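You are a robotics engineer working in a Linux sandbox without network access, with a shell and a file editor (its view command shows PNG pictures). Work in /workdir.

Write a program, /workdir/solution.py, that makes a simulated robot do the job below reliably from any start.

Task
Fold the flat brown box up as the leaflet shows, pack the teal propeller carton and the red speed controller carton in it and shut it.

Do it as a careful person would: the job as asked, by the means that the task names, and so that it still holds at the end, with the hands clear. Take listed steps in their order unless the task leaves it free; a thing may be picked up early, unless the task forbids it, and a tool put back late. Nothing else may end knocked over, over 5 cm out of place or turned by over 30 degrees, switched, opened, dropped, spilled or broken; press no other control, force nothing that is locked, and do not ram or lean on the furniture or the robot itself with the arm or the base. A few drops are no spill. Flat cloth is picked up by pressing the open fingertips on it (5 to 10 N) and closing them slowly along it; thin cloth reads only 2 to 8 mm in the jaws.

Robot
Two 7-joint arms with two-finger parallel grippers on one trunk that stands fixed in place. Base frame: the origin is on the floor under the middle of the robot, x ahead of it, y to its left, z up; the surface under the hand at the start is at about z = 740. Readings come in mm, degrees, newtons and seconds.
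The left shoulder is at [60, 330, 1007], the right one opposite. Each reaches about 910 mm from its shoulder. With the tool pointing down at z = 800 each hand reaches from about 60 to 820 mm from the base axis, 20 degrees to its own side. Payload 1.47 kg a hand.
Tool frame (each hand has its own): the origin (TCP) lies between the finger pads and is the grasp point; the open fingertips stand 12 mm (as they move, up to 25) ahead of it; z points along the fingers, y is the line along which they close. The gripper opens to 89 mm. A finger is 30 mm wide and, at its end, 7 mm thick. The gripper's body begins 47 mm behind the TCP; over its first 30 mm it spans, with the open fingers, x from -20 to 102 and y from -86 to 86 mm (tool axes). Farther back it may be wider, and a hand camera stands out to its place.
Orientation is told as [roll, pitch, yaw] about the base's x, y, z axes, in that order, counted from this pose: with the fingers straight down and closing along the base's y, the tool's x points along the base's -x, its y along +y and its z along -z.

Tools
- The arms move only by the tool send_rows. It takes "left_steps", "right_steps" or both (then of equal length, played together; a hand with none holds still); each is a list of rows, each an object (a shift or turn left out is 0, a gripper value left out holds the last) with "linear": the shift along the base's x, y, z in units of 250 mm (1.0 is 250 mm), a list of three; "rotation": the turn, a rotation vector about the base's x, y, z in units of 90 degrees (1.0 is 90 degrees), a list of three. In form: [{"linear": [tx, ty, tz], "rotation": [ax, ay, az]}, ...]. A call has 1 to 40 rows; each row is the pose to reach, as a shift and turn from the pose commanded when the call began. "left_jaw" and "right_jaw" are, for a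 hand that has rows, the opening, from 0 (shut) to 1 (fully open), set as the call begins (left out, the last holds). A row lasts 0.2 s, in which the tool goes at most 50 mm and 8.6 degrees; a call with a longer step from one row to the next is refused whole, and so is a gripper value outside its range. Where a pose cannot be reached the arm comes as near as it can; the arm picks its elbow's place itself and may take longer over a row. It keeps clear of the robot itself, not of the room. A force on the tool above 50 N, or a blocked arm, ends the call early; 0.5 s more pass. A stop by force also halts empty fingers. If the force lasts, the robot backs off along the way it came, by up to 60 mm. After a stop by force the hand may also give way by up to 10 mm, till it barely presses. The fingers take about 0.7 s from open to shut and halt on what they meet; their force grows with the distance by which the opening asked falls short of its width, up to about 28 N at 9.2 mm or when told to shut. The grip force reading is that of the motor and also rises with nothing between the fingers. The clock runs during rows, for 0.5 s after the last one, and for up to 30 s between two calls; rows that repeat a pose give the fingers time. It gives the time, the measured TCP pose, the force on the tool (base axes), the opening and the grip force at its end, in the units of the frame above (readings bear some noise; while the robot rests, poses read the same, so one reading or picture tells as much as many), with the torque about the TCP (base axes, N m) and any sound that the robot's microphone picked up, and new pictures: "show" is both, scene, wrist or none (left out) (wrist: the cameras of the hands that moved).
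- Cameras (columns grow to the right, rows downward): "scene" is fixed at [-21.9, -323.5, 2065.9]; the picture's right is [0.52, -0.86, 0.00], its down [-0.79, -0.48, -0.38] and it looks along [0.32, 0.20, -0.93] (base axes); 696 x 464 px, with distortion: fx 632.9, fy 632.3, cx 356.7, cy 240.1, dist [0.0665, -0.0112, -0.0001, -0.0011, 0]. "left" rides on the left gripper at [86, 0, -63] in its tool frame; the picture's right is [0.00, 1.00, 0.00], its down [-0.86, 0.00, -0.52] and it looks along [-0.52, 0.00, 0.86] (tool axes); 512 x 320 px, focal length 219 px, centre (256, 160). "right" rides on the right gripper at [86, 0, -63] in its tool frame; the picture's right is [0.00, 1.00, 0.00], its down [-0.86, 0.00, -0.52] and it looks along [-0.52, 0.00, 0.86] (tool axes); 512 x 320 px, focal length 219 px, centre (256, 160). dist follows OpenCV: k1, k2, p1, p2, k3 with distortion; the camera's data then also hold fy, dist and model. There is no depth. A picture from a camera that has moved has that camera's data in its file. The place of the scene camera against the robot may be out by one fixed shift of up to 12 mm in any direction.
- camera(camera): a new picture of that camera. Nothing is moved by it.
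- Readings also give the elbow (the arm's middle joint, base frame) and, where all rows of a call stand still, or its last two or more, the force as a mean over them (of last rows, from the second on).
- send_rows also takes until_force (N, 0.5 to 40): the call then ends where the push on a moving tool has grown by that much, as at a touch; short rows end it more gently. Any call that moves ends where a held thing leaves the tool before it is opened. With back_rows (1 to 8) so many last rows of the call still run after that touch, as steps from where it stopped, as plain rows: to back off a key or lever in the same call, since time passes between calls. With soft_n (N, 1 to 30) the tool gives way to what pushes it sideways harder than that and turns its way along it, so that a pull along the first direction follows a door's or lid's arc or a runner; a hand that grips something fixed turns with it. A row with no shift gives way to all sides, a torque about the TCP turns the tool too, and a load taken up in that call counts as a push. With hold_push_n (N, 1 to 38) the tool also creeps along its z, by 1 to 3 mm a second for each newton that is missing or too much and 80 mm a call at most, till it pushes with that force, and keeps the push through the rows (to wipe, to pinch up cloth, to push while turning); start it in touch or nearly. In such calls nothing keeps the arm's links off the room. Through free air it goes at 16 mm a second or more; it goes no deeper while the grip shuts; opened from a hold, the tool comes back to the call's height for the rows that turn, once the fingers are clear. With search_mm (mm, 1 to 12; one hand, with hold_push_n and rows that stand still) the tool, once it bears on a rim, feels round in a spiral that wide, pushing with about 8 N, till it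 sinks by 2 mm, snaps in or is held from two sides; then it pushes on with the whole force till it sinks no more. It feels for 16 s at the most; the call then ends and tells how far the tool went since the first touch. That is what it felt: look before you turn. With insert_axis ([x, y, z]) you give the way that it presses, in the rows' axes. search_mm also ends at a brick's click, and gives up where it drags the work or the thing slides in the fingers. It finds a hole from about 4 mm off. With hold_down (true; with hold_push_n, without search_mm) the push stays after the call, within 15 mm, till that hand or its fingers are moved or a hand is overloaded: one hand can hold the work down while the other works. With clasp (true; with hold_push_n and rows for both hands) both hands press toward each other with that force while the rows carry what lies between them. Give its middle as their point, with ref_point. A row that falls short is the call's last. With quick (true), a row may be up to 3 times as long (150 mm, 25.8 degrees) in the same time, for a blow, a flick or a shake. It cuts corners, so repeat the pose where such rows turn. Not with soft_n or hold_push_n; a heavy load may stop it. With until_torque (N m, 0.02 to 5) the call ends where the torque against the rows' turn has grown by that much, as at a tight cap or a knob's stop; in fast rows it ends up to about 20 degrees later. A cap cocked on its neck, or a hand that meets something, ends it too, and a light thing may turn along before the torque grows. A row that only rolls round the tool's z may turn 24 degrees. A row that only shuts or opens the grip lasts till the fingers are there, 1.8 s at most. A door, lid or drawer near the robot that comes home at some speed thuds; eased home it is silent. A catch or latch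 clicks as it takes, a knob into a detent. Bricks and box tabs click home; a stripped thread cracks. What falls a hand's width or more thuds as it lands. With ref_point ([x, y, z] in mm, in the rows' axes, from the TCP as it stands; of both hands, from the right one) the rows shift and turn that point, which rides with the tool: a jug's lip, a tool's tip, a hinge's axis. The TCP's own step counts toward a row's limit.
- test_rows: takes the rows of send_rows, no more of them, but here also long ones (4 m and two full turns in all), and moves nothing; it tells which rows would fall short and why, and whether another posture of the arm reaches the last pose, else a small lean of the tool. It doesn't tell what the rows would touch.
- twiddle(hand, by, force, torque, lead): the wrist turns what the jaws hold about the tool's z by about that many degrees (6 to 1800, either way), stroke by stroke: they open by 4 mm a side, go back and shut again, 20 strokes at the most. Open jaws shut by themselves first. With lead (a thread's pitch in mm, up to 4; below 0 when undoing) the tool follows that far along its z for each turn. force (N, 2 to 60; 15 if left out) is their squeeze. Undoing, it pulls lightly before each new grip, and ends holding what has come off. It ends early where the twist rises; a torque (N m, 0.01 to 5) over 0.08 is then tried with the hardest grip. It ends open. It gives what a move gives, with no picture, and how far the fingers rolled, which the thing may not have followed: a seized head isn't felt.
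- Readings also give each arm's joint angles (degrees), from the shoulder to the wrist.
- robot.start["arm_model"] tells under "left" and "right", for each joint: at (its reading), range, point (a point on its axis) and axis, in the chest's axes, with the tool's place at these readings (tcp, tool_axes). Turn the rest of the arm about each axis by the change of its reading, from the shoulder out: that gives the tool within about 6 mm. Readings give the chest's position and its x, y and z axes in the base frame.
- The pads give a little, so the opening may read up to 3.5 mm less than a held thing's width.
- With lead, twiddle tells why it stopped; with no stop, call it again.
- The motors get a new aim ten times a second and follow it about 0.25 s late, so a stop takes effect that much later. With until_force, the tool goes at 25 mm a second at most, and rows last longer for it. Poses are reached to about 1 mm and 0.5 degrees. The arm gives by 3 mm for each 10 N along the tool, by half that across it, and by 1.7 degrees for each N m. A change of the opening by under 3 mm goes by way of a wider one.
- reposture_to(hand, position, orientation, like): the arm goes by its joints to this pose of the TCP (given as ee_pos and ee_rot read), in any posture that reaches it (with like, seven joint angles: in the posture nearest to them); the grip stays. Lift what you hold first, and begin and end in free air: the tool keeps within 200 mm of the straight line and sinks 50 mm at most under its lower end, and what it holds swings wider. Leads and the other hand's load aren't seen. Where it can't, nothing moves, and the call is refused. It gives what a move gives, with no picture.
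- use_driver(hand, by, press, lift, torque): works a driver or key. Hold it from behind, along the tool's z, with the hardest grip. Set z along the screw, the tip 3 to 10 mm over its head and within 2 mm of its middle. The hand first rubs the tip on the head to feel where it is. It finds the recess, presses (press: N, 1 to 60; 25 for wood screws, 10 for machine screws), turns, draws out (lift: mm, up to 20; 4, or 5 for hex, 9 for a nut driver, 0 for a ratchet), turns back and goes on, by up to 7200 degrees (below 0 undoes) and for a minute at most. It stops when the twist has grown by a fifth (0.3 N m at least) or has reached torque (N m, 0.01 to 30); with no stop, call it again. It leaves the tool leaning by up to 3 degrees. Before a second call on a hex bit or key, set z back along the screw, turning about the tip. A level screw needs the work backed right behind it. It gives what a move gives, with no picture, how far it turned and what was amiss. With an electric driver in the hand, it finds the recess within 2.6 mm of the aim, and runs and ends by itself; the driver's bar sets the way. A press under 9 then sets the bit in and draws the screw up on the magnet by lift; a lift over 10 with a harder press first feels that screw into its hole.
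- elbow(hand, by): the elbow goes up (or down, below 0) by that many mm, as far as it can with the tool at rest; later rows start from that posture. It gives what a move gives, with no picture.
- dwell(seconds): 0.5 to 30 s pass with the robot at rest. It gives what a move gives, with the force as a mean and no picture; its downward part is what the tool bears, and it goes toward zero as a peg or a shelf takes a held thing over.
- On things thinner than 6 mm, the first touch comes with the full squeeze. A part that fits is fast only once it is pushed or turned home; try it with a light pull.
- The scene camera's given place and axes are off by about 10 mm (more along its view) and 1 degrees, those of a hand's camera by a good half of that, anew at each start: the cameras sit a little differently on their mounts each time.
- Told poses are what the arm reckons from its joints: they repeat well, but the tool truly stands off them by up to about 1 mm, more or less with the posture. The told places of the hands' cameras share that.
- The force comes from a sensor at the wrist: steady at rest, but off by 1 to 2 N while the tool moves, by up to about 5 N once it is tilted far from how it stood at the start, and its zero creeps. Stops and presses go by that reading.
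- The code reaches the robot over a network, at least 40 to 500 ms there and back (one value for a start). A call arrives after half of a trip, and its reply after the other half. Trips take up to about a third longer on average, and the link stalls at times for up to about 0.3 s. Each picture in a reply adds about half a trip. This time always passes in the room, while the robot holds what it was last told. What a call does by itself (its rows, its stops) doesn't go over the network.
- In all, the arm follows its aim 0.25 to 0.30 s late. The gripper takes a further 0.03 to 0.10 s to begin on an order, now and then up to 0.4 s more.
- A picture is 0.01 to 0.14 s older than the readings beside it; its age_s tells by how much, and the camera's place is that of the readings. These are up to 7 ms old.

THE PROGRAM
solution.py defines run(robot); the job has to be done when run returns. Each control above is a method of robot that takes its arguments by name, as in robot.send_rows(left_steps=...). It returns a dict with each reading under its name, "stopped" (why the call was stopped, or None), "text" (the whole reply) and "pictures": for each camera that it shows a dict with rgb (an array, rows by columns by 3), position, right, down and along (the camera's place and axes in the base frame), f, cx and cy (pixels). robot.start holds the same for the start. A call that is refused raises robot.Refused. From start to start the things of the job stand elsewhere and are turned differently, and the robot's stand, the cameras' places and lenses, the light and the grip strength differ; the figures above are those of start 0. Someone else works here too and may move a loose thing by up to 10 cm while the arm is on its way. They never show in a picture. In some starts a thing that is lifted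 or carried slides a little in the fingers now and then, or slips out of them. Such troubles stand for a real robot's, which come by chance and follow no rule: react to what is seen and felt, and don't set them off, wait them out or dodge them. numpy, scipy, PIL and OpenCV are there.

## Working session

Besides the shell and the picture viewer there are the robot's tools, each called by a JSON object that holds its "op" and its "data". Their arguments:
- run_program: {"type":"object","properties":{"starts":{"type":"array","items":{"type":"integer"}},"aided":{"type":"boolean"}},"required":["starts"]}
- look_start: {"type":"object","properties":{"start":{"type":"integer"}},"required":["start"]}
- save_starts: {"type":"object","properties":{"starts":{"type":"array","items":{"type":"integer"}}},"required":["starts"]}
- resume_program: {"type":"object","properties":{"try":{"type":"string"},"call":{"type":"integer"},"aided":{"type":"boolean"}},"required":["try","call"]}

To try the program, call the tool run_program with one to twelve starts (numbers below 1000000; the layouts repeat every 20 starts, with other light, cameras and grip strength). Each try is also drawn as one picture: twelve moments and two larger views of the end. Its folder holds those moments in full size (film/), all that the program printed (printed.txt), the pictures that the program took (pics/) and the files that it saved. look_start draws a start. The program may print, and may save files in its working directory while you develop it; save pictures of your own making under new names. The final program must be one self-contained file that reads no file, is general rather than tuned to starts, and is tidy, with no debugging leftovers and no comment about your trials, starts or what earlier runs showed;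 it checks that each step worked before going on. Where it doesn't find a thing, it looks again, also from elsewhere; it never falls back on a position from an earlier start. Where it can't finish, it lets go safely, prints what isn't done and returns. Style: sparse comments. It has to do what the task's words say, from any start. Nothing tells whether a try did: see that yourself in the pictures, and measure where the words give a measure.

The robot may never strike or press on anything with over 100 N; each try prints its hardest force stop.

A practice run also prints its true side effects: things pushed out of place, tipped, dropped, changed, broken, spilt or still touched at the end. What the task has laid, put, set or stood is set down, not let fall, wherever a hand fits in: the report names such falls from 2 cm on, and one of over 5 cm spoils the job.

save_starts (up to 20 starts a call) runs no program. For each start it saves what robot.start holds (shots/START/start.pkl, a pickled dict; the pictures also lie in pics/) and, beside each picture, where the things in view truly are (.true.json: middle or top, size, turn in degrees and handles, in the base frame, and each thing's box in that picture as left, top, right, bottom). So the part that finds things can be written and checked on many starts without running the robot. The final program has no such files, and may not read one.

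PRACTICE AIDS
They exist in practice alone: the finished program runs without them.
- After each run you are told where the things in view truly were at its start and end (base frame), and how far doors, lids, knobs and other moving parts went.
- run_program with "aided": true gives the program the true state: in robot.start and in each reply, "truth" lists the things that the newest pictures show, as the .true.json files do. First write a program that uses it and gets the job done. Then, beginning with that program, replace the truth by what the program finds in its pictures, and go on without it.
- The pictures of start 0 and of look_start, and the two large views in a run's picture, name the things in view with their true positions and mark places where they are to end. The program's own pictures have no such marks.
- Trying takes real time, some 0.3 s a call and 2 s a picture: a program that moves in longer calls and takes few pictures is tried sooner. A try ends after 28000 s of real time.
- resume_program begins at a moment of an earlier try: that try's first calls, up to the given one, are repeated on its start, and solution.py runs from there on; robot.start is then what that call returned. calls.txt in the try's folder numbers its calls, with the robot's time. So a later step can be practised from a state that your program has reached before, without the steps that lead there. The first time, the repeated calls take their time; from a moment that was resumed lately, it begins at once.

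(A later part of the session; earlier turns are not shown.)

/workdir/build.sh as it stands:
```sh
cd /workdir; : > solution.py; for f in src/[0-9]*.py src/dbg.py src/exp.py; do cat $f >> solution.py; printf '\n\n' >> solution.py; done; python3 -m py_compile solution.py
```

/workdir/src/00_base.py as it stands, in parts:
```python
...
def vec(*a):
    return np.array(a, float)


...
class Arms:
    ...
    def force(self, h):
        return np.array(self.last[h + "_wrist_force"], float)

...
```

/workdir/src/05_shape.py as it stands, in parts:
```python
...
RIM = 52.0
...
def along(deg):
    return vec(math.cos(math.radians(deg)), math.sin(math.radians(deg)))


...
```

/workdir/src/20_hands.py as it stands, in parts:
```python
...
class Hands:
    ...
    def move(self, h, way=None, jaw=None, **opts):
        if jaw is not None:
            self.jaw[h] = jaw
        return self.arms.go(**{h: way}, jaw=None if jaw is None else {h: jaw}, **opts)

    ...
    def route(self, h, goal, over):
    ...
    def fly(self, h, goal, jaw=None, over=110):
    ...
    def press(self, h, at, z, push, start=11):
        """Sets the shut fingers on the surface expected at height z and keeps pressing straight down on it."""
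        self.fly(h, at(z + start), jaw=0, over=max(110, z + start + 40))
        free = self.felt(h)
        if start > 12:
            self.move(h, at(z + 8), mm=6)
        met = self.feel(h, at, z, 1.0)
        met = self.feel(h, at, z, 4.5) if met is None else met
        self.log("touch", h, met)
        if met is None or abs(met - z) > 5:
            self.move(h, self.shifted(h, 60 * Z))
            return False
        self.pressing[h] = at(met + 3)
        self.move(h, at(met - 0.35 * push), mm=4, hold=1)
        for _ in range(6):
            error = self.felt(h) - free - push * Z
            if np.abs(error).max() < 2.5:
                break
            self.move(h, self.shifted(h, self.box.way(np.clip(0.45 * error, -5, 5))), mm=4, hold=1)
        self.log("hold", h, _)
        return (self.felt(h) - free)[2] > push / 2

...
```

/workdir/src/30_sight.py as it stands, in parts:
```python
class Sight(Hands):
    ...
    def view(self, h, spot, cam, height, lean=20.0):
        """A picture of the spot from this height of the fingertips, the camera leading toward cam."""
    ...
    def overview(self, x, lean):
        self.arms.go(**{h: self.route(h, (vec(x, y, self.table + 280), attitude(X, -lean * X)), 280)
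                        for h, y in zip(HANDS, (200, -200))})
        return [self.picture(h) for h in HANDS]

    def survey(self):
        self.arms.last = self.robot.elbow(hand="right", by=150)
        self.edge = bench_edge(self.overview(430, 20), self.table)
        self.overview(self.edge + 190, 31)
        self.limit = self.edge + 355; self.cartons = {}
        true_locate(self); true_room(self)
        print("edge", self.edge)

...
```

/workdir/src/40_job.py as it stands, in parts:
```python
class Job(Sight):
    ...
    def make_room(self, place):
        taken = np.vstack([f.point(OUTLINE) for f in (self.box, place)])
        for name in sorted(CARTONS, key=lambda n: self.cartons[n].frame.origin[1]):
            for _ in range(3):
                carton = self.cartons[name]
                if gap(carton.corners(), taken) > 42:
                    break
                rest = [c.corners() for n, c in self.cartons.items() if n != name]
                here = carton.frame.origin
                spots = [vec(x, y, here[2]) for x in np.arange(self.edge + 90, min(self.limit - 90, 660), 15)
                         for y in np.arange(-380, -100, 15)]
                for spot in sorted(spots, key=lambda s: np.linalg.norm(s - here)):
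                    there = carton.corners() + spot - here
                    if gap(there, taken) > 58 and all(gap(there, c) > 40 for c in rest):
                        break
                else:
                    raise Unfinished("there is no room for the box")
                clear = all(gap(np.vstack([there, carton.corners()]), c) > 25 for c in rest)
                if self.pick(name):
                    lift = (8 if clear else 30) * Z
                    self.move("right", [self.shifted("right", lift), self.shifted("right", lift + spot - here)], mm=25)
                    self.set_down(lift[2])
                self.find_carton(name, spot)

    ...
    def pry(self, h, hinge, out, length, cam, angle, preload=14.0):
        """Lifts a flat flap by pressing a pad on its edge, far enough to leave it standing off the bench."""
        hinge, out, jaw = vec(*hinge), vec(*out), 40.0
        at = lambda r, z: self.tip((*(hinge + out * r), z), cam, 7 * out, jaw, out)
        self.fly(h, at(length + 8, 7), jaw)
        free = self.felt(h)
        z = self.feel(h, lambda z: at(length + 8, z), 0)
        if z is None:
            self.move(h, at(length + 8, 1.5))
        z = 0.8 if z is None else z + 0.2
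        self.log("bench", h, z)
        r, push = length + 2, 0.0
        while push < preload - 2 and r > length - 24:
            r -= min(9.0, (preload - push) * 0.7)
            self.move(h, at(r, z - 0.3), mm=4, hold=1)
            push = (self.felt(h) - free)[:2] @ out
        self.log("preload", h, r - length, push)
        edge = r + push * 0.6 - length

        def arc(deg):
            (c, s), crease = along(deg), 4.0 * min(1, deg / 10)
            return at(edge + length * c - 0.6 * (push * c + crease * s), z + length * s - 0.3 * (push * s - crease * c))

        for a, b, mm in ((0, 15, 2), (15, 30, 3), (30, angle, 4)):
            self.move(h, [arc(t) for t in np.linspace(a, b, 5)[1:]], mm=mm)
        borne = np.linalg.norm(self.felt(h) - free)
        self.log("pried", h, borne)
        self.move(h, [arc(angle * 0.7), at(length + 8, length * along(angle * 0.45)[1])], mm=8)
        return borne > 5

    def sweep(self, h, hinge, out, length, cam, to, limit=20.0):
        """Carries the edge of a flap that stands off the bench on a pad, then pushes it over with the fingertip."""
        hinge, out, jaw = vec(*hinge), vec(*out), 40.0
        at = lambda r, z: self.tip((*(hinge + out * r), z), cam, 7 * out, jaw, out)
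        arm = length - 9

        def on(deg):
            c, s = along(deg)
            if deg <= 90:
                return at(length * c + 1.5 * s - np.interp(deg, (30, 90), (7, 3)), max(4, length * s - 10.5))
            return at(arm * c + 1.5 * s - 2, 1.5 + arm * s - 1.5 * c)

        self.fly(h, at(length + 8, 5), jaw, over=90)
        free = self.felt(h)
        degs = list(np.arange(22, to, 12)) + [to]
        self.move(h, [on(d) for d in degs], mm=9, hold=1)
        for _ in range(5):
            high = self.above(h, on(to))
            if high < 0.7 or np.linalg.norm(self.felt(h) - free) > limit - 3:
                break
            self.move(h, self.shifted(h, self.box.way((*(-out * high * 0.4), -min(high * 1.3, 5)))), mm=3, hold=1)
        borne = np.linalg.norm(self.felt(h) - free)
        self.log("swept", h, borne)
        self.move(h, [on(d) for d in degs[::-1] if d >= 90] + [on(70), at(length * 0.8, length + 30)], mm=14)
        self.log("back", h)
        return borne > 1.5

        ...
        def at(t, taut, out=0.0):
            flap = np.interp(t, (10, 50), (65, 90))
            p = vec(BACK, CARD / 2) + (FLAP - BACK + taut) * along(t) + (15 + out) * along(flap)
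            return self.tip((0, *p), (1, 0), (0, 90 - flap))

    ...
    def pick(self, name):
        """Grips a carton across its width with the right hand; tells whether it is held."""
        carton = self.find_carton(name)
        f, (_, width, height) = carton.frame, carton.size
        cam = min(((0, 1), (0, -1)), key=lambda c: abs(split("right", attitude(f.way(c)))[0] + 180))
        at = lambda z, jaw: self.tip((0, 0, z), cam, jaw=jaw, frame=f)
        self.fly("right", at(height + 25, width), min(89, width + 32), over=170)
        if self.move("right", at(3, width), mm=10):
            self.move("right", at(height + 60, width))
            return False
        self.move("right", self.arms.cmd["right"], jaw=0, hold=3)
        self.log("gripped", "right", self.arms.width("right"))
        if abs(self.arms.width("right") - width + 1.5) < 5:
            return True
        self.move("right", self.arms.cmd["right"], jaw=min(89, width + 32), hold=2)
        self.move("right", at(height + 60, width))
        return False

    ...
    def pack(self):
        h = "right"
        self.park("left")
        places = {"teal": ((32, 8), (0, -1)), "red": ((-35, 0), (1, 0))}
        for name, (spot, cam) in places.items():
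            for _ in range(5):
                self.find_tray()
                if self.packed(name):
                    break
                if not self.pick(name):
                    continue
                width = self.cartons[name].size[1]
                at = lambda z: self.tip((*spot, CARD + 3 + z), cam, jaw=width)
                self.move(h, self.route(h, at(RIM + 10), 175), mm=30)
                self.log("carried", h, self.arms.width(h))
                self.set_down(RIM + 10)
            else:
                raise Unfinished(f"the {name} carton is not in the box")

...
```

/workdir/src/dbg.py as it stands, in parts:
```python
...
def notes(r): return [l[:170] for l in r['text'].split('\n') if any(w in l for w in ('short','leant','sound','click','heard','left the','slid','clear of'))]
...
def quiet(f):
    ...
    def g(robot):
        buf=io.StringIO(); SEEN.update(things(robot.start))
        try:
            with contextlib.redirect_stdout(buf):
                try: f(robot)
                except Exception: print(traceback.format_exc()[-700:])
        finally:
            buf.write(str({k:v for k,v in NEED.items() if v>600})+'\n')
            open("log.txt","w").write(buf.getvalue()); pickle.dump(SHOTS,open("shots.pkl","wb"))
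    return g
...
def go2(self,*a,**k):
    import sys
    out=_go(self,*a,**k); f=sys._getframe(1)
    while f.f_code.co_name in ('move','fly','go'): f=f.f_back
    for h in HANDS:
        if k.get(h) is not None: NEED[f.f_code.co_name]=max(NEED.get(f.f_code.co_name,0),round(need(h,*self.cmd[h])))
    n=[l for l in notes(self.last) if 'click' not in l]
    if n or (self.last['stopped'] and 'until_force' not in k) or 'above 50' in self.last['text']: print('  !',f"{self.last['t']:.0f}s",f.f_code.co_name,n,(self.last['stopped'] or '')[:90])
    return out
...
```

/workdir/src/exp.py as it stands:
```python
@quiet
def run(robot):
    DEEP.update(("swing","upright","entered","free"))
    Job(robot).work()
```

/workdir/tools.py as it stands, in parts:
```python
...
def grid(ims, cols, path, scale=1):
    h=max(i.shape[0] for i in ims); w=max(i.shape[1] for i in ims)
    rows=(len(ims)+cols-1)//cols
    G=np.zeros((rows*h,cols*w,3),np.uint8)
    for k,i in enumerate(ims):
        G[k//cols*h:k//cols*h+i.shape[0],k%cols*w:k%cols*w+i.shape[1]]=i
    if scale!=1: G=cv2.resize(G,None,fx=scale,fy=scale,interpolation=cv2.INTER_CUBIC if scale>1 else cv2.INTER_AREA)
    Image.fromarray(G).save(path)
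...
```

```bash
cd /workdir; cut -c1-190 runs/047_start27/log.txt | tail -48 | head -40; echo; cut -c1-250 runs/047_start34/log.txt; for s in 23 29; do echo == $s; grep -E "hold|!|edge|place|square|^\{" runs/047_start$s/log.txt | cut -c1-170; done
```

```text
square 0.0 -2.0 -7.016709298534876e-15 [np.float64(0.0), np.float64(0.0)]
121s touch r 4.2  [0.1 15.7 4.2] F [-1.3 1.5 3.8]  box [1.0 -0.0] 0 
127s hold r 3  [1.3 14.6 2.9] F [-2.5 2.8 25.5]  box [2.0 -1.0] 0 
134s bench l 0.9  [125.0 -9.8 3.1] F [-0.5 -0.8 3.9]  box [0.0 0.0] 0 
138s preload l -12.2 12.5  [111.5 -11.3 6.8] F [12.4 -0.0 0.2] sL=4 box [-2.0 0.0] 0 
145s pried l 0.1  [85.0 -10.4 39.9] F [-0.1 -0.1 0.1] sL=19 box [-2.0 -1.0] 0 
162s swept l 14.1  [28.6 -29.9 17.4] F [5.4 -0.4 13.5] sL=160 efL=-74 ebL=-74 box [0.0 0.0] 0 
165s back l  [105.7 -30.2 81.6] F [-0.4 -0.3 0.1] sL=87 efL=-36 ebL=-36 box [0.0 0.0] 0 
170s bench l 0.7  [-124.1 -9.7 3.0] F [-2.8 -3.7 11.7]  box [0.0 0.0] 0 
173s preload l -8.8 14.6  [-113.5 -8.7 2.6] F [-14.1 -0.2 15.0]  box [0.0 0.0] 0 
179s pried l 0.6  [-90.6 -10.3 39.3] F [0.0 0.0 0.2]  box [2.0 0.0] 0 
194s swept l 0.2  [-26.3 -29.8 16.8] F [-0.1 -0.2 0.3]  box [0.0 0.0] 0 
198s back l  [-107.1 -29.4 81.9] F [-0.0 -0.3 0.3]  box [0.0 0.0] 0 
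201s bench l 1.0 stopped [-123.5 -9.6 3.2] F [-0.3 -0.1 2.3]  box [1.0 -0.0] 0 
210s preload l -28.5 11.2  [-91.1 -8.0 2.7] F [-11.0 0.0 13.0]  box [22.0 3.0] -1 
217s pried l 0.2  [-68.4 -9.8 40.4] F [0.0 0.0 0.3]  box [26.0 3.0] -2 
233s swept l 0.6  [-26.0 -30.5 17.3] F [-0.1 -0.2 0.5]  box [0.0 0.0] 0 
237s back l  [-105.7 -30.5 82.2] F [0.1 -0.0 0.2]  box [0.0 0.0] 0 
241s bench l 0.7 stopped [-122.4 -10.3 2.9] F [0.2 -0.0 2.3]  box [0.0 0.0] 0 
246s preload l -24.8 6.1  [-92.8 -10.5 2.8] F [-5.9 0.0 7.7]  box [22.1 3.2] -2 
253s pried l 0.4  [-70.7 -10.7 41.7] F [-0.1 -0.2 0.1]  box [25.2 4.1] -2 
270s swept l 1.6  [-25.5 -29.3 17.7] F [0.2 -1.2 1.2]  box [0.0 0.0] 0 
273s back l  [-106.4 -29.3 82.0] F [-0.2 -0.1 0.4]  box [0.0 0.0] 0 
282s ear1 l  [74.9 -107.5 16.3] F [1.5 -1.2 0.0] sL=92 efL=40 box [-4.3 -3.7] 3 
291s ear l 0.0  [83.0 -41.4 80.6] F [0.0 0.2 0.5] sL=87 efL=6 box [-44.3 40.2] 2 
301s ear1 l  [75.0 -107.0 16.3] F [1.2 -0.7 0.4] sL=91 efL=46 box [0.0 0.0] 0 
310s ear l 9.6  [83.3 -40.8 80.9] F [-0.1 0.1 0.4] sL=86 efL=94 box [2.0 0.9] 0 
319s ear1 l  [-74.3 -107.1 16.7] F [-0.3 0.1 0.4]  box [0.0 0.0] 0 
328s ear l 0.0  [-83.3 -40.9 80.1] F [-0.1 -0.1 0.4]  box [1.0 -0.0] 0 
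337s ear1 l  [-74.6 -107.0 15.9] F [-0.2 0.0 0.4]  box [0.0 0.0] 0 
346s ear l 0.0  [-84.0 -40.3 80.2] F [-0.5 0.0 0.3]  box [0.0 1.0] 0 
355s ear1 l  [-74.4 -107.3 15.6] F [-0.2 0.0 0.5]  box [-0.0 -1.0] 0 
364s ear l 0.0  [-84.0 -40.5 79.9] F [-0.2 -0.2 0.5]  box [0.0 0.0] 0 
Traceback (most recent call last):
  File "solution.py", line 873, in g
    try: f(robot)
         ~^^^^^^^
  File "solution.py", line 905, in run
    Job(robot).work()
    ~~~~~~~~~~~~~~~^^

edge 224.0
place [384.  95. 740.]
18s gripped r 49.2  [13.0 -315.5 2.6] F [0.1 -0.1 0.2]  box [0.0 0.0] 0 
22s down r 49.2 stopped [-69.7 -366.0 2.6] F [-0.1 -0.4 0.2]  box [0.0 0.0] 0 
40s gripped r 39.6  [-174.4 -212.0 3.0] F [-0.1 -0.2 0.2]  box [0.0 0.0] 0 
43s down r 39.6 stopped [-226.4 -312.8 3.0] F [-0.2 -0.5 1.0]  box [0.0 0.0] 0 
  ! 52s view ['the right forearm leant on something, up to 97 N'] stopped in row 6 (right hand): the arm was blocked (forearm on something outside); the com
52s fly r n about the tool's z of: [90.0, -300.0]
the right forearm leant on something, up to 97 N
chest position: [0.1, -0.0, 1007.0]
chest axes: [[1.0, 0.0001, -0.0003], [-0.0001, 1.0, -0.0001], [0.0003, 0.0001, 1.0]]
hardest press of base, trunk or arm so far: 97 N
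stops so far: 1
stopped in row 6 (right hand): the arm was blocked (forearm on something outside); the commanded pose is now the measured one [-126.8, 46.3, 159.3, 163.2, -24.4, 59.1, 89.8] [ 254.73370364 -200.          910.        ] stopped [-244.3 -309.9 157.7] F 
on.py", line 905, in run
    Job(robot).work()
    ~~~~~~~~~~~~~~~^^
  File "solution.py", line 815, in work
    self.make_room(place)
    ~~~~~~~~~~~~~~^^^^^^^
  File "solution.py", line 453, in make_room
    self.find_carton(name, spot)
    ~~~~~~~~~~~~~~~~^^^^^^^^^^^^
  File "solution.py", line 402, in find_carton
    self.view("right", near, X, 170)
    ~~~~~~~~~^^^^^^^^^^^^^^^^^^^^^^^
  File "solution.py", line 361, in view
    self.fly(h, (p, R), 89, over=min(height, 170))
    ~~~~~~~~^^^^^^^^^^^^^^^^^^^^^^^^^^^^^^^^^^^^^^
  File "solution.py", line 288, in fly
    raise Unfinished(f"the {h} hand did not get to its place")
<run_path>.Unfinished: the right hand did not get to its place

{}
== 23
edge 378.0
place [476. 184. 740.]
square -64.0 -74.0 -24.00000000000001 [np.float64(-100.60629787682205), np.float64(22.228168332069686)]
square 11.0 -87.0 -7.0000000000000036 [np.float64(0.031759093536720684), np.float64(36.8363008018913)]
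square -2.0 -87.0 -0.9999999999999957 [np.float64(-3.570716579355519), np.float64(1.6999101647040789)]
square -1.0 2.0 7.016709298534876e-15 [np.float64(-1.0), np.float64(-1.0)]
152s hold r 4  [0.7 14.8 3.1] F [-2.4 1.9 27.3]  box [0.0 -1.0] 0 
280s hold l 2  [0.8 -16.0 3.3] F [-0.9 0.1 29.5]  box [0.0 0.0] 0 
345s hold r 5  [0.8 38.4 3.0] F [1.1 -0.8 25.6]  box [0.0 -1.0] 0 
404s wedge l -60.5 18  [2.1 -49.7 22.3] F [-0.0 13.2 7.3] sL=86 top=43 in=116 box [1.0 -2.0] 0 
405s wedge l -62.2 15  [1.8 -55.0 18.0] F [1.5 8.1 5.5] sR=87 top=51 in=123 box [1.0 -2.0] 0 
406s wedge l -68.0 15  [1.5 -57.5 17.2] F [1.8 13.2 3.4] top=57 box [0.0 -3.0] 0 
408s wedge l -68.6 12  [1.6 -58.2 15.9] F [-1.0 13.5 8.5] top=58 in=121 box [0.0 -3.0] 0 
409s wedge l -70.4 9  [2.0 -58.1 13.5] F [-1.7 15.5 9.4]  box [0.0 -3.0] 0 
410s wedge l -70.6 6  [2.0 -58.6 12.9] F [-3.3 16.3 14.9] top=61 in=118 box [0.0 -3.0] 0 
411s wedge l -71.5 3  [2.2 -58.7 12.0] F [-7.1 16.0 22.4] sL=88 top=66 in=114 box [0.0 -3.0] 0 
413s wedge l -74.8 0  [2.7 -58.7 11.7] F [-9.6 21.1 27.6] top=72 in=108 box [0.0 -4.0] 0 
414s wedge l -74.9 -3  [2.7 -59.3 10.5] F [-13.1 21.2 34.9] top=81 in=99 box [0.0 -4.0] 0 
435s hold l 3  [0.6 30.1 3.5] F [1.0 -0.3 27.4]  box [1.0 1.0] 0 
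504s hold l 3  [0.5 158.0 3.6] F [-1.1 -1.2 29.3]  box [-0.0 1.0] 0 8
681s hold l 2  [2.1 -80.1 49.4] F [-1.9 -0.0 27.4]  box [0.0 0.0] 0 
{'view': 617, 'set_down': 607, 'stand_by': 625, 'ear': 620, 'pack': 603}
== 29
edge 320.0
place [480.         175.05088377 740.        ]
square 10.0 20.050883774112634 29.999999999999996 [np.float64(55.0), np.float64(-96.0)]
square 46.0 24.050883774112634 11.999999999999998 [np.float64(64.71205217359835), np.float64(1.9227215466350458)]
square 1.0 21.050883774112634 0.9999999999999957 [np.float64(2.570716579355519), np.float64(-2.699910164704079)]
square -1.0 -0.9491162258873658 7.016709298534876e-15 [np.float64(-1.0), np.float64(-1.0)]
109s hold r 4  [1.6 14.8 3.3] F [-1.7 0.6 25.4]  box [1.0 -2.0] 0 
225s hold l 2  [1.0 -16.1 3.2] F [-2.8 0.6 25.6]  box [0.0 0.0] 0 
277s hold r 4  [1.9 38.4 3.2] F [-1.1 -0.3 25.1]  box [1.0 -1.0] 0 
333s wedge l -59.1 18  [2.9 -48.2 23.1] F [-0.7 12.3 6.1] sL=86 sR=86 top=47 in=111 box [0.0 -1.0] 0 
334s wedge l -61.2 15  [2.9 -52.7 20.5] F [-1.2 8.8 7.8] top=53 in=116 box [0.0 -1.0] 0 
335s wedge l -66.9 15  [1.9 -56.6 17.9] F [1.4 12.4 2.0] fw=91 top=58 in=121 box [0.0 -2.0] 0 
336s wedge l -67.8 12  [2.2 -57.1 17.0] F [-1.6 13.0 7.6]  box [0.0 -2.0] 0 
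337s wedge l -69.6 9  [2.6 -57.5 15.1] F [-1.6 15.9 9.8] top=60 in=120 box [0.0 -2.0] 0 
338s wedge l -69.5 6  [2.8 -57.6 12.7] F [-2.4 14.3 10.0] sL=88 sR=88 box [0.0 -2.0] 0 
339s wedge l -70.8 3  [2.9 -57.7 12.5] F [-4.6 16.8 15.9] top=62 in=118 box [0.0 -2.0] 0 
340s wedge l -71.5 0  [2.7 -57.9 12.0] F [-7.2 16.6 20.9] top=66 in=114 box [0.0 -2.0] 0 
341s wedge l -73.8 -3  [3.1 -58.0 11.2] F [-10.5 19.8 26.0] top=73 in=107 box [0.0 -3.0] 0 
342s wedge l -74.5 -6  [3.3 -58.4 10.4] F [-12.0 20.9 29.7] top=80 in=100 box [0.0 -3.0] 0 
362s hold l 4  [1.7 31.0 3.1] F [-1.8 0.2 27.3]  box [1.0 0.0] 0 
427s hold l 4  [0.6 157.9 3.4] F [-1.4 -0.1 27.0]  box [-1.0 -0.0] 0 8
589s hold l 2  [1.8 -80.1 49.4] F [-2.4 -0.0 24.9]  box [0.0 0.0] 0 
{'view': 616, 'stand_by': 624, 'ear': 620, 'pack': 602, 'set_down': 606}
```

```bash
cd /workdir; ls runs/047_start27/ runs/047_start27/film | head -30; python3 -c "
from tools import *
import glob
a=sorted(glob.glob('runs/047_start27/film/*')); b=sorted(glob.glob('runs/047_start34/film/*'))
ims=[np.array(Image.open(p).convert('RGB')) for p in a[-2:]+b[-2:]]
print([i.shape for i in ims])
grid(ims,2,'tmp/a.png')
"; tail -5 runs/047_start34/calls.txt | cut -c1-250
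```

```text
runs/047_start27/:
calls.txt
film
film.png
log.txt
pics
printed.txt
shots.pkl
solution.py

runs/047_start27/film:
00_0s.png
01_19s.png
02_43s.png
03_64s.png
04_93s.png
05_114s.png
06_145s.png
07_175s.png
08_221s.png
09_260s.png
10_324s.png
11_364s.png
[(400, 640, 3), (400, 640, 3), (400, 640, 3), (400, 640, 3)]
30 44.4 s send_rows
31 45.7 s send_rows
32 46.9 s elbow
33 47.9 s send_rows
34 51.5 s send_rows
```

View /workdir/tmp/a.png

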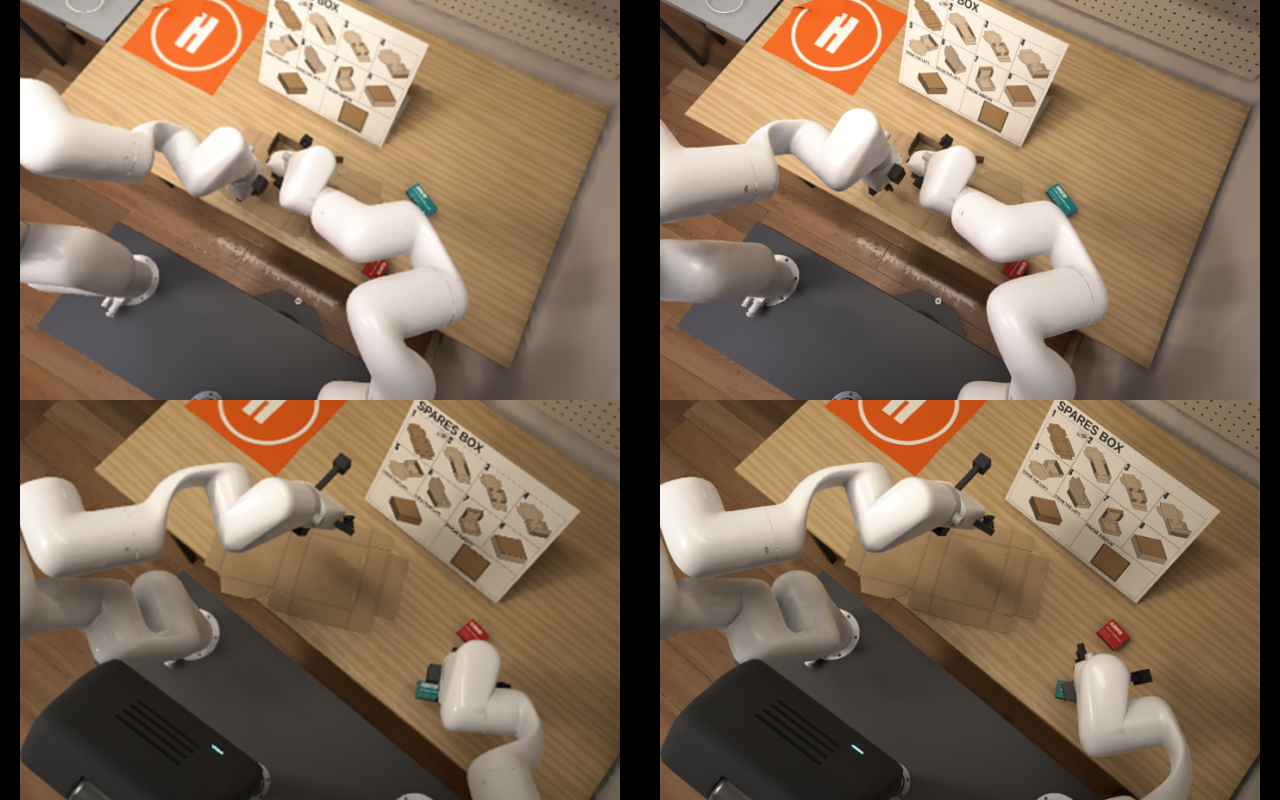

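```bash
cd /workdir; python3 - <<'E'
p='src/20_hands.py'; s=open(p).read()
s=s.replace('''        self.log("hold", h, _)
''','''        self.log("eased", h, _)
        self.move(h, self.arms.cmd[h], hold=1, hold_push_n=-(self.arms.force(h) @ self.arms.cmd[h][1][:, 2]).clip(-34, -15), hold_down=True)
        self.log("hold", h)
''')
open(p,'w').write(s)

p='src/40_job.py'; s=open(p).read()
a=s.index("        r, push = length + 2, 0.0"); b=s.index("    def sweep")
s=s[:a]+'''        r, push, down = length + 2, 0.0, 0.0
        for _ in range(8):
            r -= np.clip((preload - push) * 0.7, 0, 8)
            self.move(h, at(r, z - 0.3), mm=4, hold=1)
            push, down = (self.felt(h) - free)[:2] @ out, (self.felt(h) - free)[2]
            z += 0.2 * max(0, down - 2.5)
            if push > preload - 2 and down < 5 or r < length - 26:
                break
        self.log("preload", h, r - length, push, _)

        def arc(deg):
            (c, s), crease = along(deg), 4.0 * min(1, deg / 10)
            return at(r + (length - 0.6 * push) * (c - 1) - 0.6 * crease * s - more * c,
                      z + length * s - 0.3 * (push * s - crease * c) - 0.5 * more * s)

        more = 0.0
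        for a, b, mm in ((0, 6, 2), (6, 15, 2), (15, 30, 3), (30, angle, 4)):
            self.move(h, [arc(t) for t in np.linspace(a, b, 4)[1:]], mm=mm, hold=int(b < angle))
            felt = self.felt(h) - free
            radial = vec(felt[:2] @ out, felt[2]) @ along(b)
            self.log("arc", h, b, radial)
            more += np.clip(0.55 * (preload - radial), -3, 3)
        self.move(h, [arc(angle * 0.7), at(length + 8, length * along(angle * 0.45)[1])], mm=8)
        return radial > 5

'''+s[b:]
s=s.replace("self.route(h, at(RIM + 10), 175)","self.route(h, at(RIM + 10), 125)")
s=s.replace("np.arange(self.edge + 90, min(self.limit - 90, 660), 15)","np.arange(max(self.edge + 90, 390), 660, 15)")
s=s.replace('''        if self.move("right", at(3, width), mm=10):''','''        self.picture("right")
        if self.move("right", at(3, width), mm=10):''')
s=s.replace("min(89, width + 32), over=170)","min(89, width + 32), over=140)")
open(p,'w').write(s)

p='src/30_sight.py'; s=open(p).read()
s=s.replace('''        self.fly(h, (p, R), 89, over=min(height, 170))''','''        if h == "right" and p[1] < 0:
            p[0] = max(p[0], 400 + 4 * lean)
        self.fly(h, (p, R), 89, over=min(height, 170))''')
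s=s.replace('self.view("right", near, X, 170)','self.view("right", near, X, 160, np.interp(near[0], (450, 600), (0, 20)))')
s=s.replace("self.overview(self.edge + 190, 31)","self.overview(max(self.edge + 190, 480), 31)")
open(p,'w').write(s)
p='src/dbg.py'; s=open(p).read()
s=s.replace("    n=[l for l in notes(self.last)","    ELB[f.f_code.co_name]=min(ELB.get(f.f_code.co_name,0),round(self.last['right_elbow'][1]))\n    n=[l for l in notes(self.last)")
s=s.replace("NEED={}","NEED={}; ELB={}")
s=s.replace("if v>600})+'\\n')","if v>600})+str({k:v for k,v in ELB.items() if v<-390})+'\\n')")
open(p,'w').write(s)
E
sh build.sh; grep -n "ELB" src/dbg.py | cut -c1-120
```

```text
47:            buf.write(str({k:v for k,v in NEED.items() if v>600})+str({k:v for k,v in ELB.items() if v<-390})+'\n')
56:SH={'left':vec(60,330,1007),'right':vec(60,-330,1007)}; NEED={}; ELB={}
67:    ELB[f.f_code.co_name]=min(ELB.get(f.f_code.co_name,0),round(self.last['right_elbow'][1]))
```

{"op": "run_program", "data": {"starts": [27,34,30,35], "aided": true}}

```text
start 27: the program ran to its end; ended at 738 s after 374 calls; force stops 0; side effects: none; picture: runs/048_start27/film.png
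truly, at the start (base frame, mm): flat brown box middle [454.0, 142.0, 741.0], turned -152.0 degrees; teal propeller carton middle [604.0, -225.0, 750.0], turned -118.0 degrees; flat brown box inside top [455.0, 141.0, 743.0], turned -152.0 degrees; red speed controller carton middle [378.0, -196.0, 750.0], turned 174.0 degrees; flat brown box front wall middle [407.0, 231.0, 741.0], turned to -0.0 degrees (shut 90.0, open 0.0); flat brown box right side middle [356.0, 90.0, 741.0], turned to 0.0 degrees (shut 90.0, open 0.0); flat brown box back wall middle [502.0, 53.0, 741.0], turned to -0.0 degrees (shut 90.0, open 0.0); flat brown box lid flap middle [591.0, -112.0, 741.0], turned to 0.0 degrees (shut 90.0, open 0.0); flat brown box left side middle [552.0, 195.0, 741.0], turned to 0.0 degrees (shut 90.0, open 0.0); flat brown box wall top middle [393.0, 256.0, 741.0], turned to -0.0 degrees (shut 90.0, open 0.0); flat brown box right front ear middle [308.0, 180.0, 741.0], turned to -0.0 degrees (shut 90.0, open 0.0); flat brown box right back ear middle [404.0, 1.0, 741.0], turned to 0.0 degrees (shut 90.0, open 0.0); flat brown box inner wall middle [380.0, 280.0, 741.0], turned to 0.0 degrees (shut 90.0, open 0.0); flat brown box left front ear middle [504.0, 285.0, 741.0], turned to -0.0 degrees (shut 90.0, open 0.0); flat brown box left back ear middle [600.0, 106.0, 741.0], turned to 0.0 degrees (shut 90.0, open 0.0); flat brown box right lid wing middle [460.0, -82.0, 741.0], turned to 0.0 degrees (shut 90.0, open 0.0)
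truly, at the end (base frame, mm): flat brown box wall top middle [486.0, 259.0, 791.0], turned to 79.6 degrees (shut 90.0, open 0.0); flat brown box lid flap middle [486.0, 251.0, 772.0], turned to 87.7 degrees (shut 90.0, open 0.0); flat brown box front wall middle [486.0, 262.0, 766.0], turned to 89.5 degrees (shut 90.0, open 0.0); flat brown box inner wall middle [486.0, 255.0, 768.0], turned to 99.5 degrees (shut 90.0, open 0.0); flat brown box back wall middle [488.0, 108.0, 766.0], turned to 87.5 degrees (shut 90.0, open 0.0); flat brown box lid middle [487.0, 178.0, 791.0], turned to 91.9 degrees (shut 90.0, open 0.0); flat brown box right lid wing middle [406.0, 181.0, 773.0], turned to 94.1 degrees (shut 90.0, open 0.0); flat brown box left side middle [574.0, 187.0, 766.0], turned to 89.1 degrees (shut 90.0, open 0.0); flat brown box right side middle [400.0, 184.0, 766.0], turned to 89.1 degrees (shut 90.0, open 0.0); box leaflet middle [800.0, 151.0, 873.0], turned -92.0 degrees; landing pad middle [766.0, 620.0, 741.0], its own corners [[609.0, 787.0, 741.0], [605.0, 460.0, 741.0], [935.0, 462.0, 741.0], [825.0, 643.0, 741.0]], 88% lying open
truly, parts that move: flat brown box front wall turns from 90 (shut) to 0 (open) degrees: -0 at the start, -0.2 to 90.9 on the way, 89.5 at the end; flat brown box right side turns from 90 (shut) to 0 (open) degrees: 0 at the start, 0 to 160.4 on the way, 89.1 at the end; flat brown box back wall turns from 90 (shut) to 0 (open) degrees: -0 at the start, -0 to 90.6 on the way, 87.5 at the end; flat brown box lid flap turns from 90 (shut) to 0 (open) degrees: 0 at the start, -1.4 to 130.2 on the way, 87.7 at the end; flat brown box left side turns from 90 (shut) to 0 (open) degrees: 0 at the start, 0 to 160.3 on the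 way, 89.1 at the end; flat brown box wall top turns from 90 (shut) to 0 (open) degrees: -0 at the start, -0 to 81.6 on the way, 79.6 at the end; flat brown box right front ear turns from 90 (shut) to 0 (open) degrees: -0 at the start, -76.1 to 172.1 on the way, 89.6 at the end; flat brown box right back ear turns from 90 (shut) to 0 (open) degrees: 0 at the start, -76 to 172.1 on the way, 90.3 at the end

start 34: the program ran to its end; ended at 81 s after 55 calls; force stops 0; side effects: none; picture: runs/048_start34/film.png
truly, at the start (base frame, mm): flat brown box middle [394.0, 178.0, 741.0], turned 24.0 degrees; teal propeller carton middle [321.0, -86.0, 750.0], turned -62.0 degrees; flat brown box inside top [393.0, 180.0, 743.0], turned 24.0 degrees; red speed controller carton middle [534.0, -105.0, 750.0], turned -101.0 degrees; box leaflet middle [686.0, 23.0, 873.0], turned -93.0 degrees; flat brown box inner wall middle [459.0, 35.0, 741.0], turned to -0.0 degrees (shut 90.0, open 0.0); flat brown box back wall middle [352.0, 270.0, 741.0], turned to -0.0 degrees (shut 90.0, open 0.0); flat brown box right side middle [495.0, 224.0, 741.0], turned to -0.0 degrees (shut 90.0, open 0.0); flat brown box wall top middle [447.0, 60.0, 741.0], turned to -0.0 degrees (shut 90.0, open 0.0); flat brown box right back ear middle [454.0, 315.0, 741.0], turned to 0.0 degrees (shut 90.0, open 0.0); flat brown box front wall middle [436.0, 86.0, 741.0], turned to -0.0 degrees (shut 90.0, open 0.0); flat brown box left side middle [293.0, 132.0, 741.0], turned to 0.0 degrees (shut 90.0, open 0.0); flat brown box right front ear middle [537.0, 130.0, 741.0], turned to -0.0 degrees (shut 90.0, open 0.0); flat brown box left back ear middle [251.0,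 224.0, 741.0], turned to 0.0 degrees (shut 90.0, open 0.0); flat brown box left front ear middle [335.0, 39.0, 741.0], turned to -0.0 degrees (shut 90.0, open 0.0); flat brown box lid middle [313.0, 358.0, 741.0], turned to -0.0 degrees (shut 90.0, open 0.0)
truly, at the end (base frame, mm): flat brown box middle [359.0, 170.0, 742.0], turned 16.0 degrees; teal propeller carton middle [390.0, -200.0, 750.0], turned -62.0 degrees; flat brown box inside top [359.0, 171.0, 743.0], turned 16.0 degrees; red speed controller carton middle [555.0, -139.0, 750.0], turned -102.0 degrees; flat brown box left lid wing middle [206.0, 333.0, 741.0], turned to 0.0 degrees (shut 90.0, open 0.0); flat brown box left back ear middle [224.0, 235.0, 742.0], turned to 0.0 degrees (shut 90.0, open 0.0); flat brown box lid middle [304.0, 359.0, 742.0], turned to 0.0 degrees (shut 90.0, open 0.0); flat brown box back wall middle [331.0, 267.0, 742.0], turned to -0.0 degrees (shut 90.0, open 0.0); flat brown box lid flap middle [278.0, 447.0, 742.0], turned to 0.0 degrees (shut 90.0, open 0.0); flat brown box left side middle [253.0, 138.0, 742.0], turned to -0.0 degrees (shut 90.0, open 0.0); flat brown box right lid wing middle [399.0, 390.0, 742.0], turned to -0.0 degrees (shut 90.0, open 0.0); flat brown box inner wall middle [404.0, 19.0, 742.0], turned to -0.0 degrees (shut 90.0, open 0.0); flat brown box right back ear middle [437.0, 298.0, 742.0], turned to 0.0 degrees (shut 90.0, open 0.0); flat brown box wall top middle [396.0, 46.0, 742.0], turned to 0.0 degrees (shut 90.0, open 0.0); flat brown box left front ear middle [282.0, 40.0, 742.0], turned to 0.0 degrees (shut 90.0, open 0.0); flat brown box front wall middle [388.0, 73.0, 742.0], turned to 0.0 degrees (shut 90.0, open 0.0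)
truly, parts that move: flat brown box inner wall turns from 90 (shut) to 0 (open) degrees: -0 at the start, -0 to -0 on the way, -0 at the end; flat brown box back wall turns from 90 (shut) to 0 (open) degrees: -0 at the start, -0 to -0 on the way, -0 at the end; flat brown box right side turns from 90 (shut) to 0 (open) degrees: -0 at the start, -0.1 to -0 on the way, -0.1 at the end; flat brown box wall top turns from 90 (shut) to 0 (open) degrees: -0 at the start, -0 to -0 on the way, 0 at the end; flat brown box right back ear turns from 90 (shut) to 0 (open) degrees: 0 at the start, 0 to 0 on the way, 0 at the end; flat brown box front wall turns from 90 (shut) to 0 (open) degrees: -0 at the start, -0 to -0 on the way, 0 at the end; flat brown box left side turns from 90 (shut) to 0 (open) degrees: 0 at the start, 0 to 0 on the way, -0 at the end; flat brown box right front ear turns from 90 (shut) to 0 (open) degrees: -0 at the start, -0 to -0 on the way, 0 at the end

start 30: the program ran to its end; ended at 4 s after 3 calls; force stops 0; side effects: none; picture: runs/048_start30/film.png
truly, at the start (base frame, mm): flat brown box middle [530.0, 288.0, 742.0], turned -13.0 degrees; teal propeller carton middle [407.0, -48.0, 750.0], turned -139.0 degrees; flat brown box inside top [530.0, 290.0, 743.0], turned -13.0 degrees; red speed controller carton middle [522.0, -82.0, 750.0], turned 107.0 degrees; flat brown box left side middle [422.0, 313.0, 742.0], turned to 0.0 degrees (shut 90.0, open 0.0); flat brown box left back ear middle [445.0, 411.0, 741.0], turned to 0.0 degrees (shut 90.0, open 0.0); flat brown box left front ear middle [399.0, 213.0, 742.0], turned to -0.0 degrees (shut 90.0, open 0.0); flat brown box inner wall middle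 [495.0, 136.0, 742.0], turned to 0.0 degrees (shut 90.0, open 0.0); flat brown box back wall middle [553.0, 387.0, 742.0], turned to 0.1 degrees (shut 90.0, open 0.0); flat brown box wall top middle [501.0, 162.0, 742.0], turned to 0.0 degrees (shut 90.0, open 0.0); flat brown box front wall middle [507.0, 190.0, 742.0], turned to -0.0 degrees (shut 90.0, open 0.0); flat brown box left lid wing middle [477.0, 506.0, 742.0], turned to -0.0 degrees (shut 90.0, open 0.0); flat brown box lid middle [574.0, 481.0, 742.0], turned to 0.2 degrees (shut 90.0, open 0.0); flat brown box right front ear middle [615.0, 164.0, 742.0], turned to -0.0 degrees (shut 90.0, open 0.0); flat brown box right side middle [638.0, 263.0, 742.0], turned to 0.0 degrees (shut 90.0, open 0.0); flat brown box right back ear middle [661.0, 362.0, 741.0], turned to 0.0 degrees (shut 90.0, open 0.0)
truly, at the end (base frame, mm): flat brown box middle [530.0, 288.0, 742.0], turned -13.0 degrees; teal propeller carton middle [407.0, -48.0, 750.0], turned -139.0 degrees; flat brown box inside top [530.0, 290.0, 743.0], turned -13.0 degrees; red speed controller carton middle [522.0, -82.0, 750.0], turned 107.0 degrees; flat brown box left side middle [422.0, 313.0, 742.0], turned to 0.0 degrees (shut 90.0, open 0.0); flat brown box left front ear middle [399.0, 213.0, 742.0], turned to -0.0 degrees (shut 90.0, open 0.0); flat brown box left back ear middle [445.0, 411.0, 741.0], turned to 0.0 degrees (shut 90.0, open 0.0); flat brown box front wall middle [507.0, 190.0, 742.0], turned to -0.0 degrees (shut 90.0, open 0.0); flat brown box wall top middle [501.0, 162.0, 742.0], turned to 0.0 degrees (shut 90.0, open 0.0); flat brown box back wall middle [553.0, 387.0, 742.0], turned to 0.1 degrees (shut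 90.0, open 0.0); flat brown box inner wall middle [495.0, 136.0, 742.0], turned to 0.0 degrees (shut 90.0, open 0.0); flat brown box right side middle [638.0, 263.0, 742.0], turned to 0.0 degrees (shut 90.0, open 0.0); flat brown box left lid wing middle [477.0, 506.0, 742.0], turned to -0.0 degrees (shut 90.0, open 0.0); flat brown box right front ear middle [615.0, 164.0, 742.0], turned to -0.0 degrees (shut 90.0, open 0.0); flat brown box lid middle [574.0, 481.0, 742.0], turned to 0.2 degrees (shut 90.0, open 0.0); flat brown box right back ear middle [661.0, 362.0, 741.0], turned to 0.0 degrees (shut 90.0, open 0.0)
truly, parts that move: flat brown box left side turns from 90 (shut) to 0 (open) degrees: 0 at the start, 0 to 0 on the way, 0 at the end; flat brown box left back ear turns from 90 (shut) to 0 (open) degrees: 0 at the start, 0 to 0 on the way, 0 at the end; flat brown box left front ear turns from 90 (shut) to 0 (open) degrees: -0 at the start, -0 to -0 on the way, -0 at the end; flat brown box inner wall turns from 90 (shut) to 0 (open) degrees: 0 at the start, 0 to 0 on the way, 0 at the end; flat brown box back wall turns from 90 (shut) to 0 (open) degrees: 0.1 at the start, 0.1 to 0.1 on the way, 0.1 at the end; flat brown box wall top turns from 90 (shut) to 0 (open) degrees: 0 at the start, 0 to 0 on the way, 0 at the end; flat brown box front wall turns from 90 (shut) to 0 (open) degrees: -0 at the start, -0 to -0 on the way, -0 at the end; flat brown box left lid wing turns from 90 (shut) to 0 (open) degrees: -0 at the start, -0 to -0 on the way, -0 at the end

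start 35: the program ran to its end; ended at 671 s after 340 calls; force stops 0; side effects: none; picture: runs/048_start35/film.png
truly, at the start (base frame, mm): flat brown box middle [523.0, 57.0, 741.0], turned 23.0 degrees; teal propeller carton middle [356.0, -222.0, 750.0], turned -46.0 degrees; flat brown box inside top [522.0, 59.0, 743.0], turned 23.0 degrees; red speed controller carton middle [522.0, -285.0, 750.0], turned 29.0 degrees; flat brown box back wall middle [483.0, 150.0, 741.0], turned to -0.0 degrees (shut 90.0, open 0.0); flat brown box left back ear middle [381.0, 106.0, 741.0], turned to 0.0 degrees (shut 90.0, open 0.0); flat brown box lid middle [445.0, 238.0, 741.0], turned to 0.0 degrees (shut 90.0, open 0.0); flat brown box left lid wing middle [351.0, 201.0, 741.0], turned to 0.0 degrees (shut 90.0, open 0.0); flat brown box left side middle [421.0, 13.0, 741.0], turned to 0.0 degrees (shut 90.0, open 0.0); flat brown box right back ear middle [585.0, 194.0, 741.0], turned to 0.0 degrees (shut 90.0, open 0.0); flat brown box right lid wing middle [536.0, 281.0, 741.0], turned to 0.0 degrees (shut 90.0, open 0.0); flat brown box left front ear middle [462.0, -81.0, 741.0], turned to -0.0 degrees (shut 90.0, open 0.0); flat brown box right side middle [625.0, 101.0, 741.0], turned to 0.0 degrees (shut 90.0, open 0.0); flat brown box lid flap middle [408.0, 322.0, 741.0], turned to 0.0 degrees (shut 90.0, open 0.0); flat brown box front wall middle [563.0, -36.0, 741.0], turned to -0.0 degrees (shut 90.0, open 0.0); flat brown box inner wall middle [585.0, -86.0, 741.0], turned to 0.0 degrees (shut 90.0, open 0.0)
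truly, at the end (base frame, mm): flat brown box middle [434.0, 44.0, 741.0], turned 1.0 degrees; flat brown box inside top [434.0, 46.0, 743.0], turned 1.0 degrees; flat brown box wall top middle [435.0, -29.0, 791.0], turned to 78.7 degrees (shut 90.0, open 0.0); flat brown box lid flap middle [435.0, -21.0, 772.0], turned to 87.6 degrees (shut 90.0, open 0.0); flat brown box front wall middle [435.0, -33.0, 766.0], turned to 89.5 degrees (shut 90.0, open 0.0); flat brown box inner wall middle [435.0, -26.0, 768.0], turned to 100.3 degrees (shut 90.0, open 0.0); flat brown box back wall middle [432.0, 122.0, 766.0], turned to 87.5 degrees (shut 90.0, open 0.0); flat brown box lid middle [434.0, 51.0, 791.0], turned to 92.0 degrees (shut 90.0, open 0.0); flat brown box left lid wing middle [353.0, 46.0, 773.0], turned to 93.7 degrees (shut 90.0, open 0.0); flat brown box left side middle [347.0, 42.0, 766.0], turned to 89.1 degrees (shut 90.0, open 0.0); flat brown box right side middle [521.0, 46.0, 766.0], turned to 89.1 degrees (shut 90.0, open 0.0); box leaflet middle [823.0, 64.0, 873.0], turned -95.0 degrees
truly, parts that move: flat brown box back wall turns from 90 (shut) to 0 (open) degrees: -0 at the start, -0 to 90.6 on the way, 87.5 at the end; flat brown box left back ear turns from 90 (shut) to 0 (open) degrees: 0 at the start, -77 to 172 on the way, 90.3 at the end; flat brown box lid turns from 90 (shut) to 0 (open) degrees: 0 at the start, -1 to 92 on the way, 92 at the end; flat brown box left lid wing turns from 90 (shut) to 0 (open) degrees: 0 at the start, 0 to 172 on the way, 93.7 at the end; flat brown box left side turns from 90 (shut) to 0 (open) degrees: 0 at the start, 0 to 160.7 on the way, 89.1 at the end; flat brown box right back ear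 turns from 90 (shut) to 0 (open) degrees: 0 at the start, -40.9 to 172.1 on the way, 90.3 at the end; flat brown box right lid wing turns from 90 (shut) to 0 (open) degrees: 0 at the start, 0 to 172 on the way, 93.6 at the end; flat brown box left front ear turns from 90 (shut) to 0 (open) degrees: -0 at the start, -77 to 172 on the way, 89.6 at the end
```

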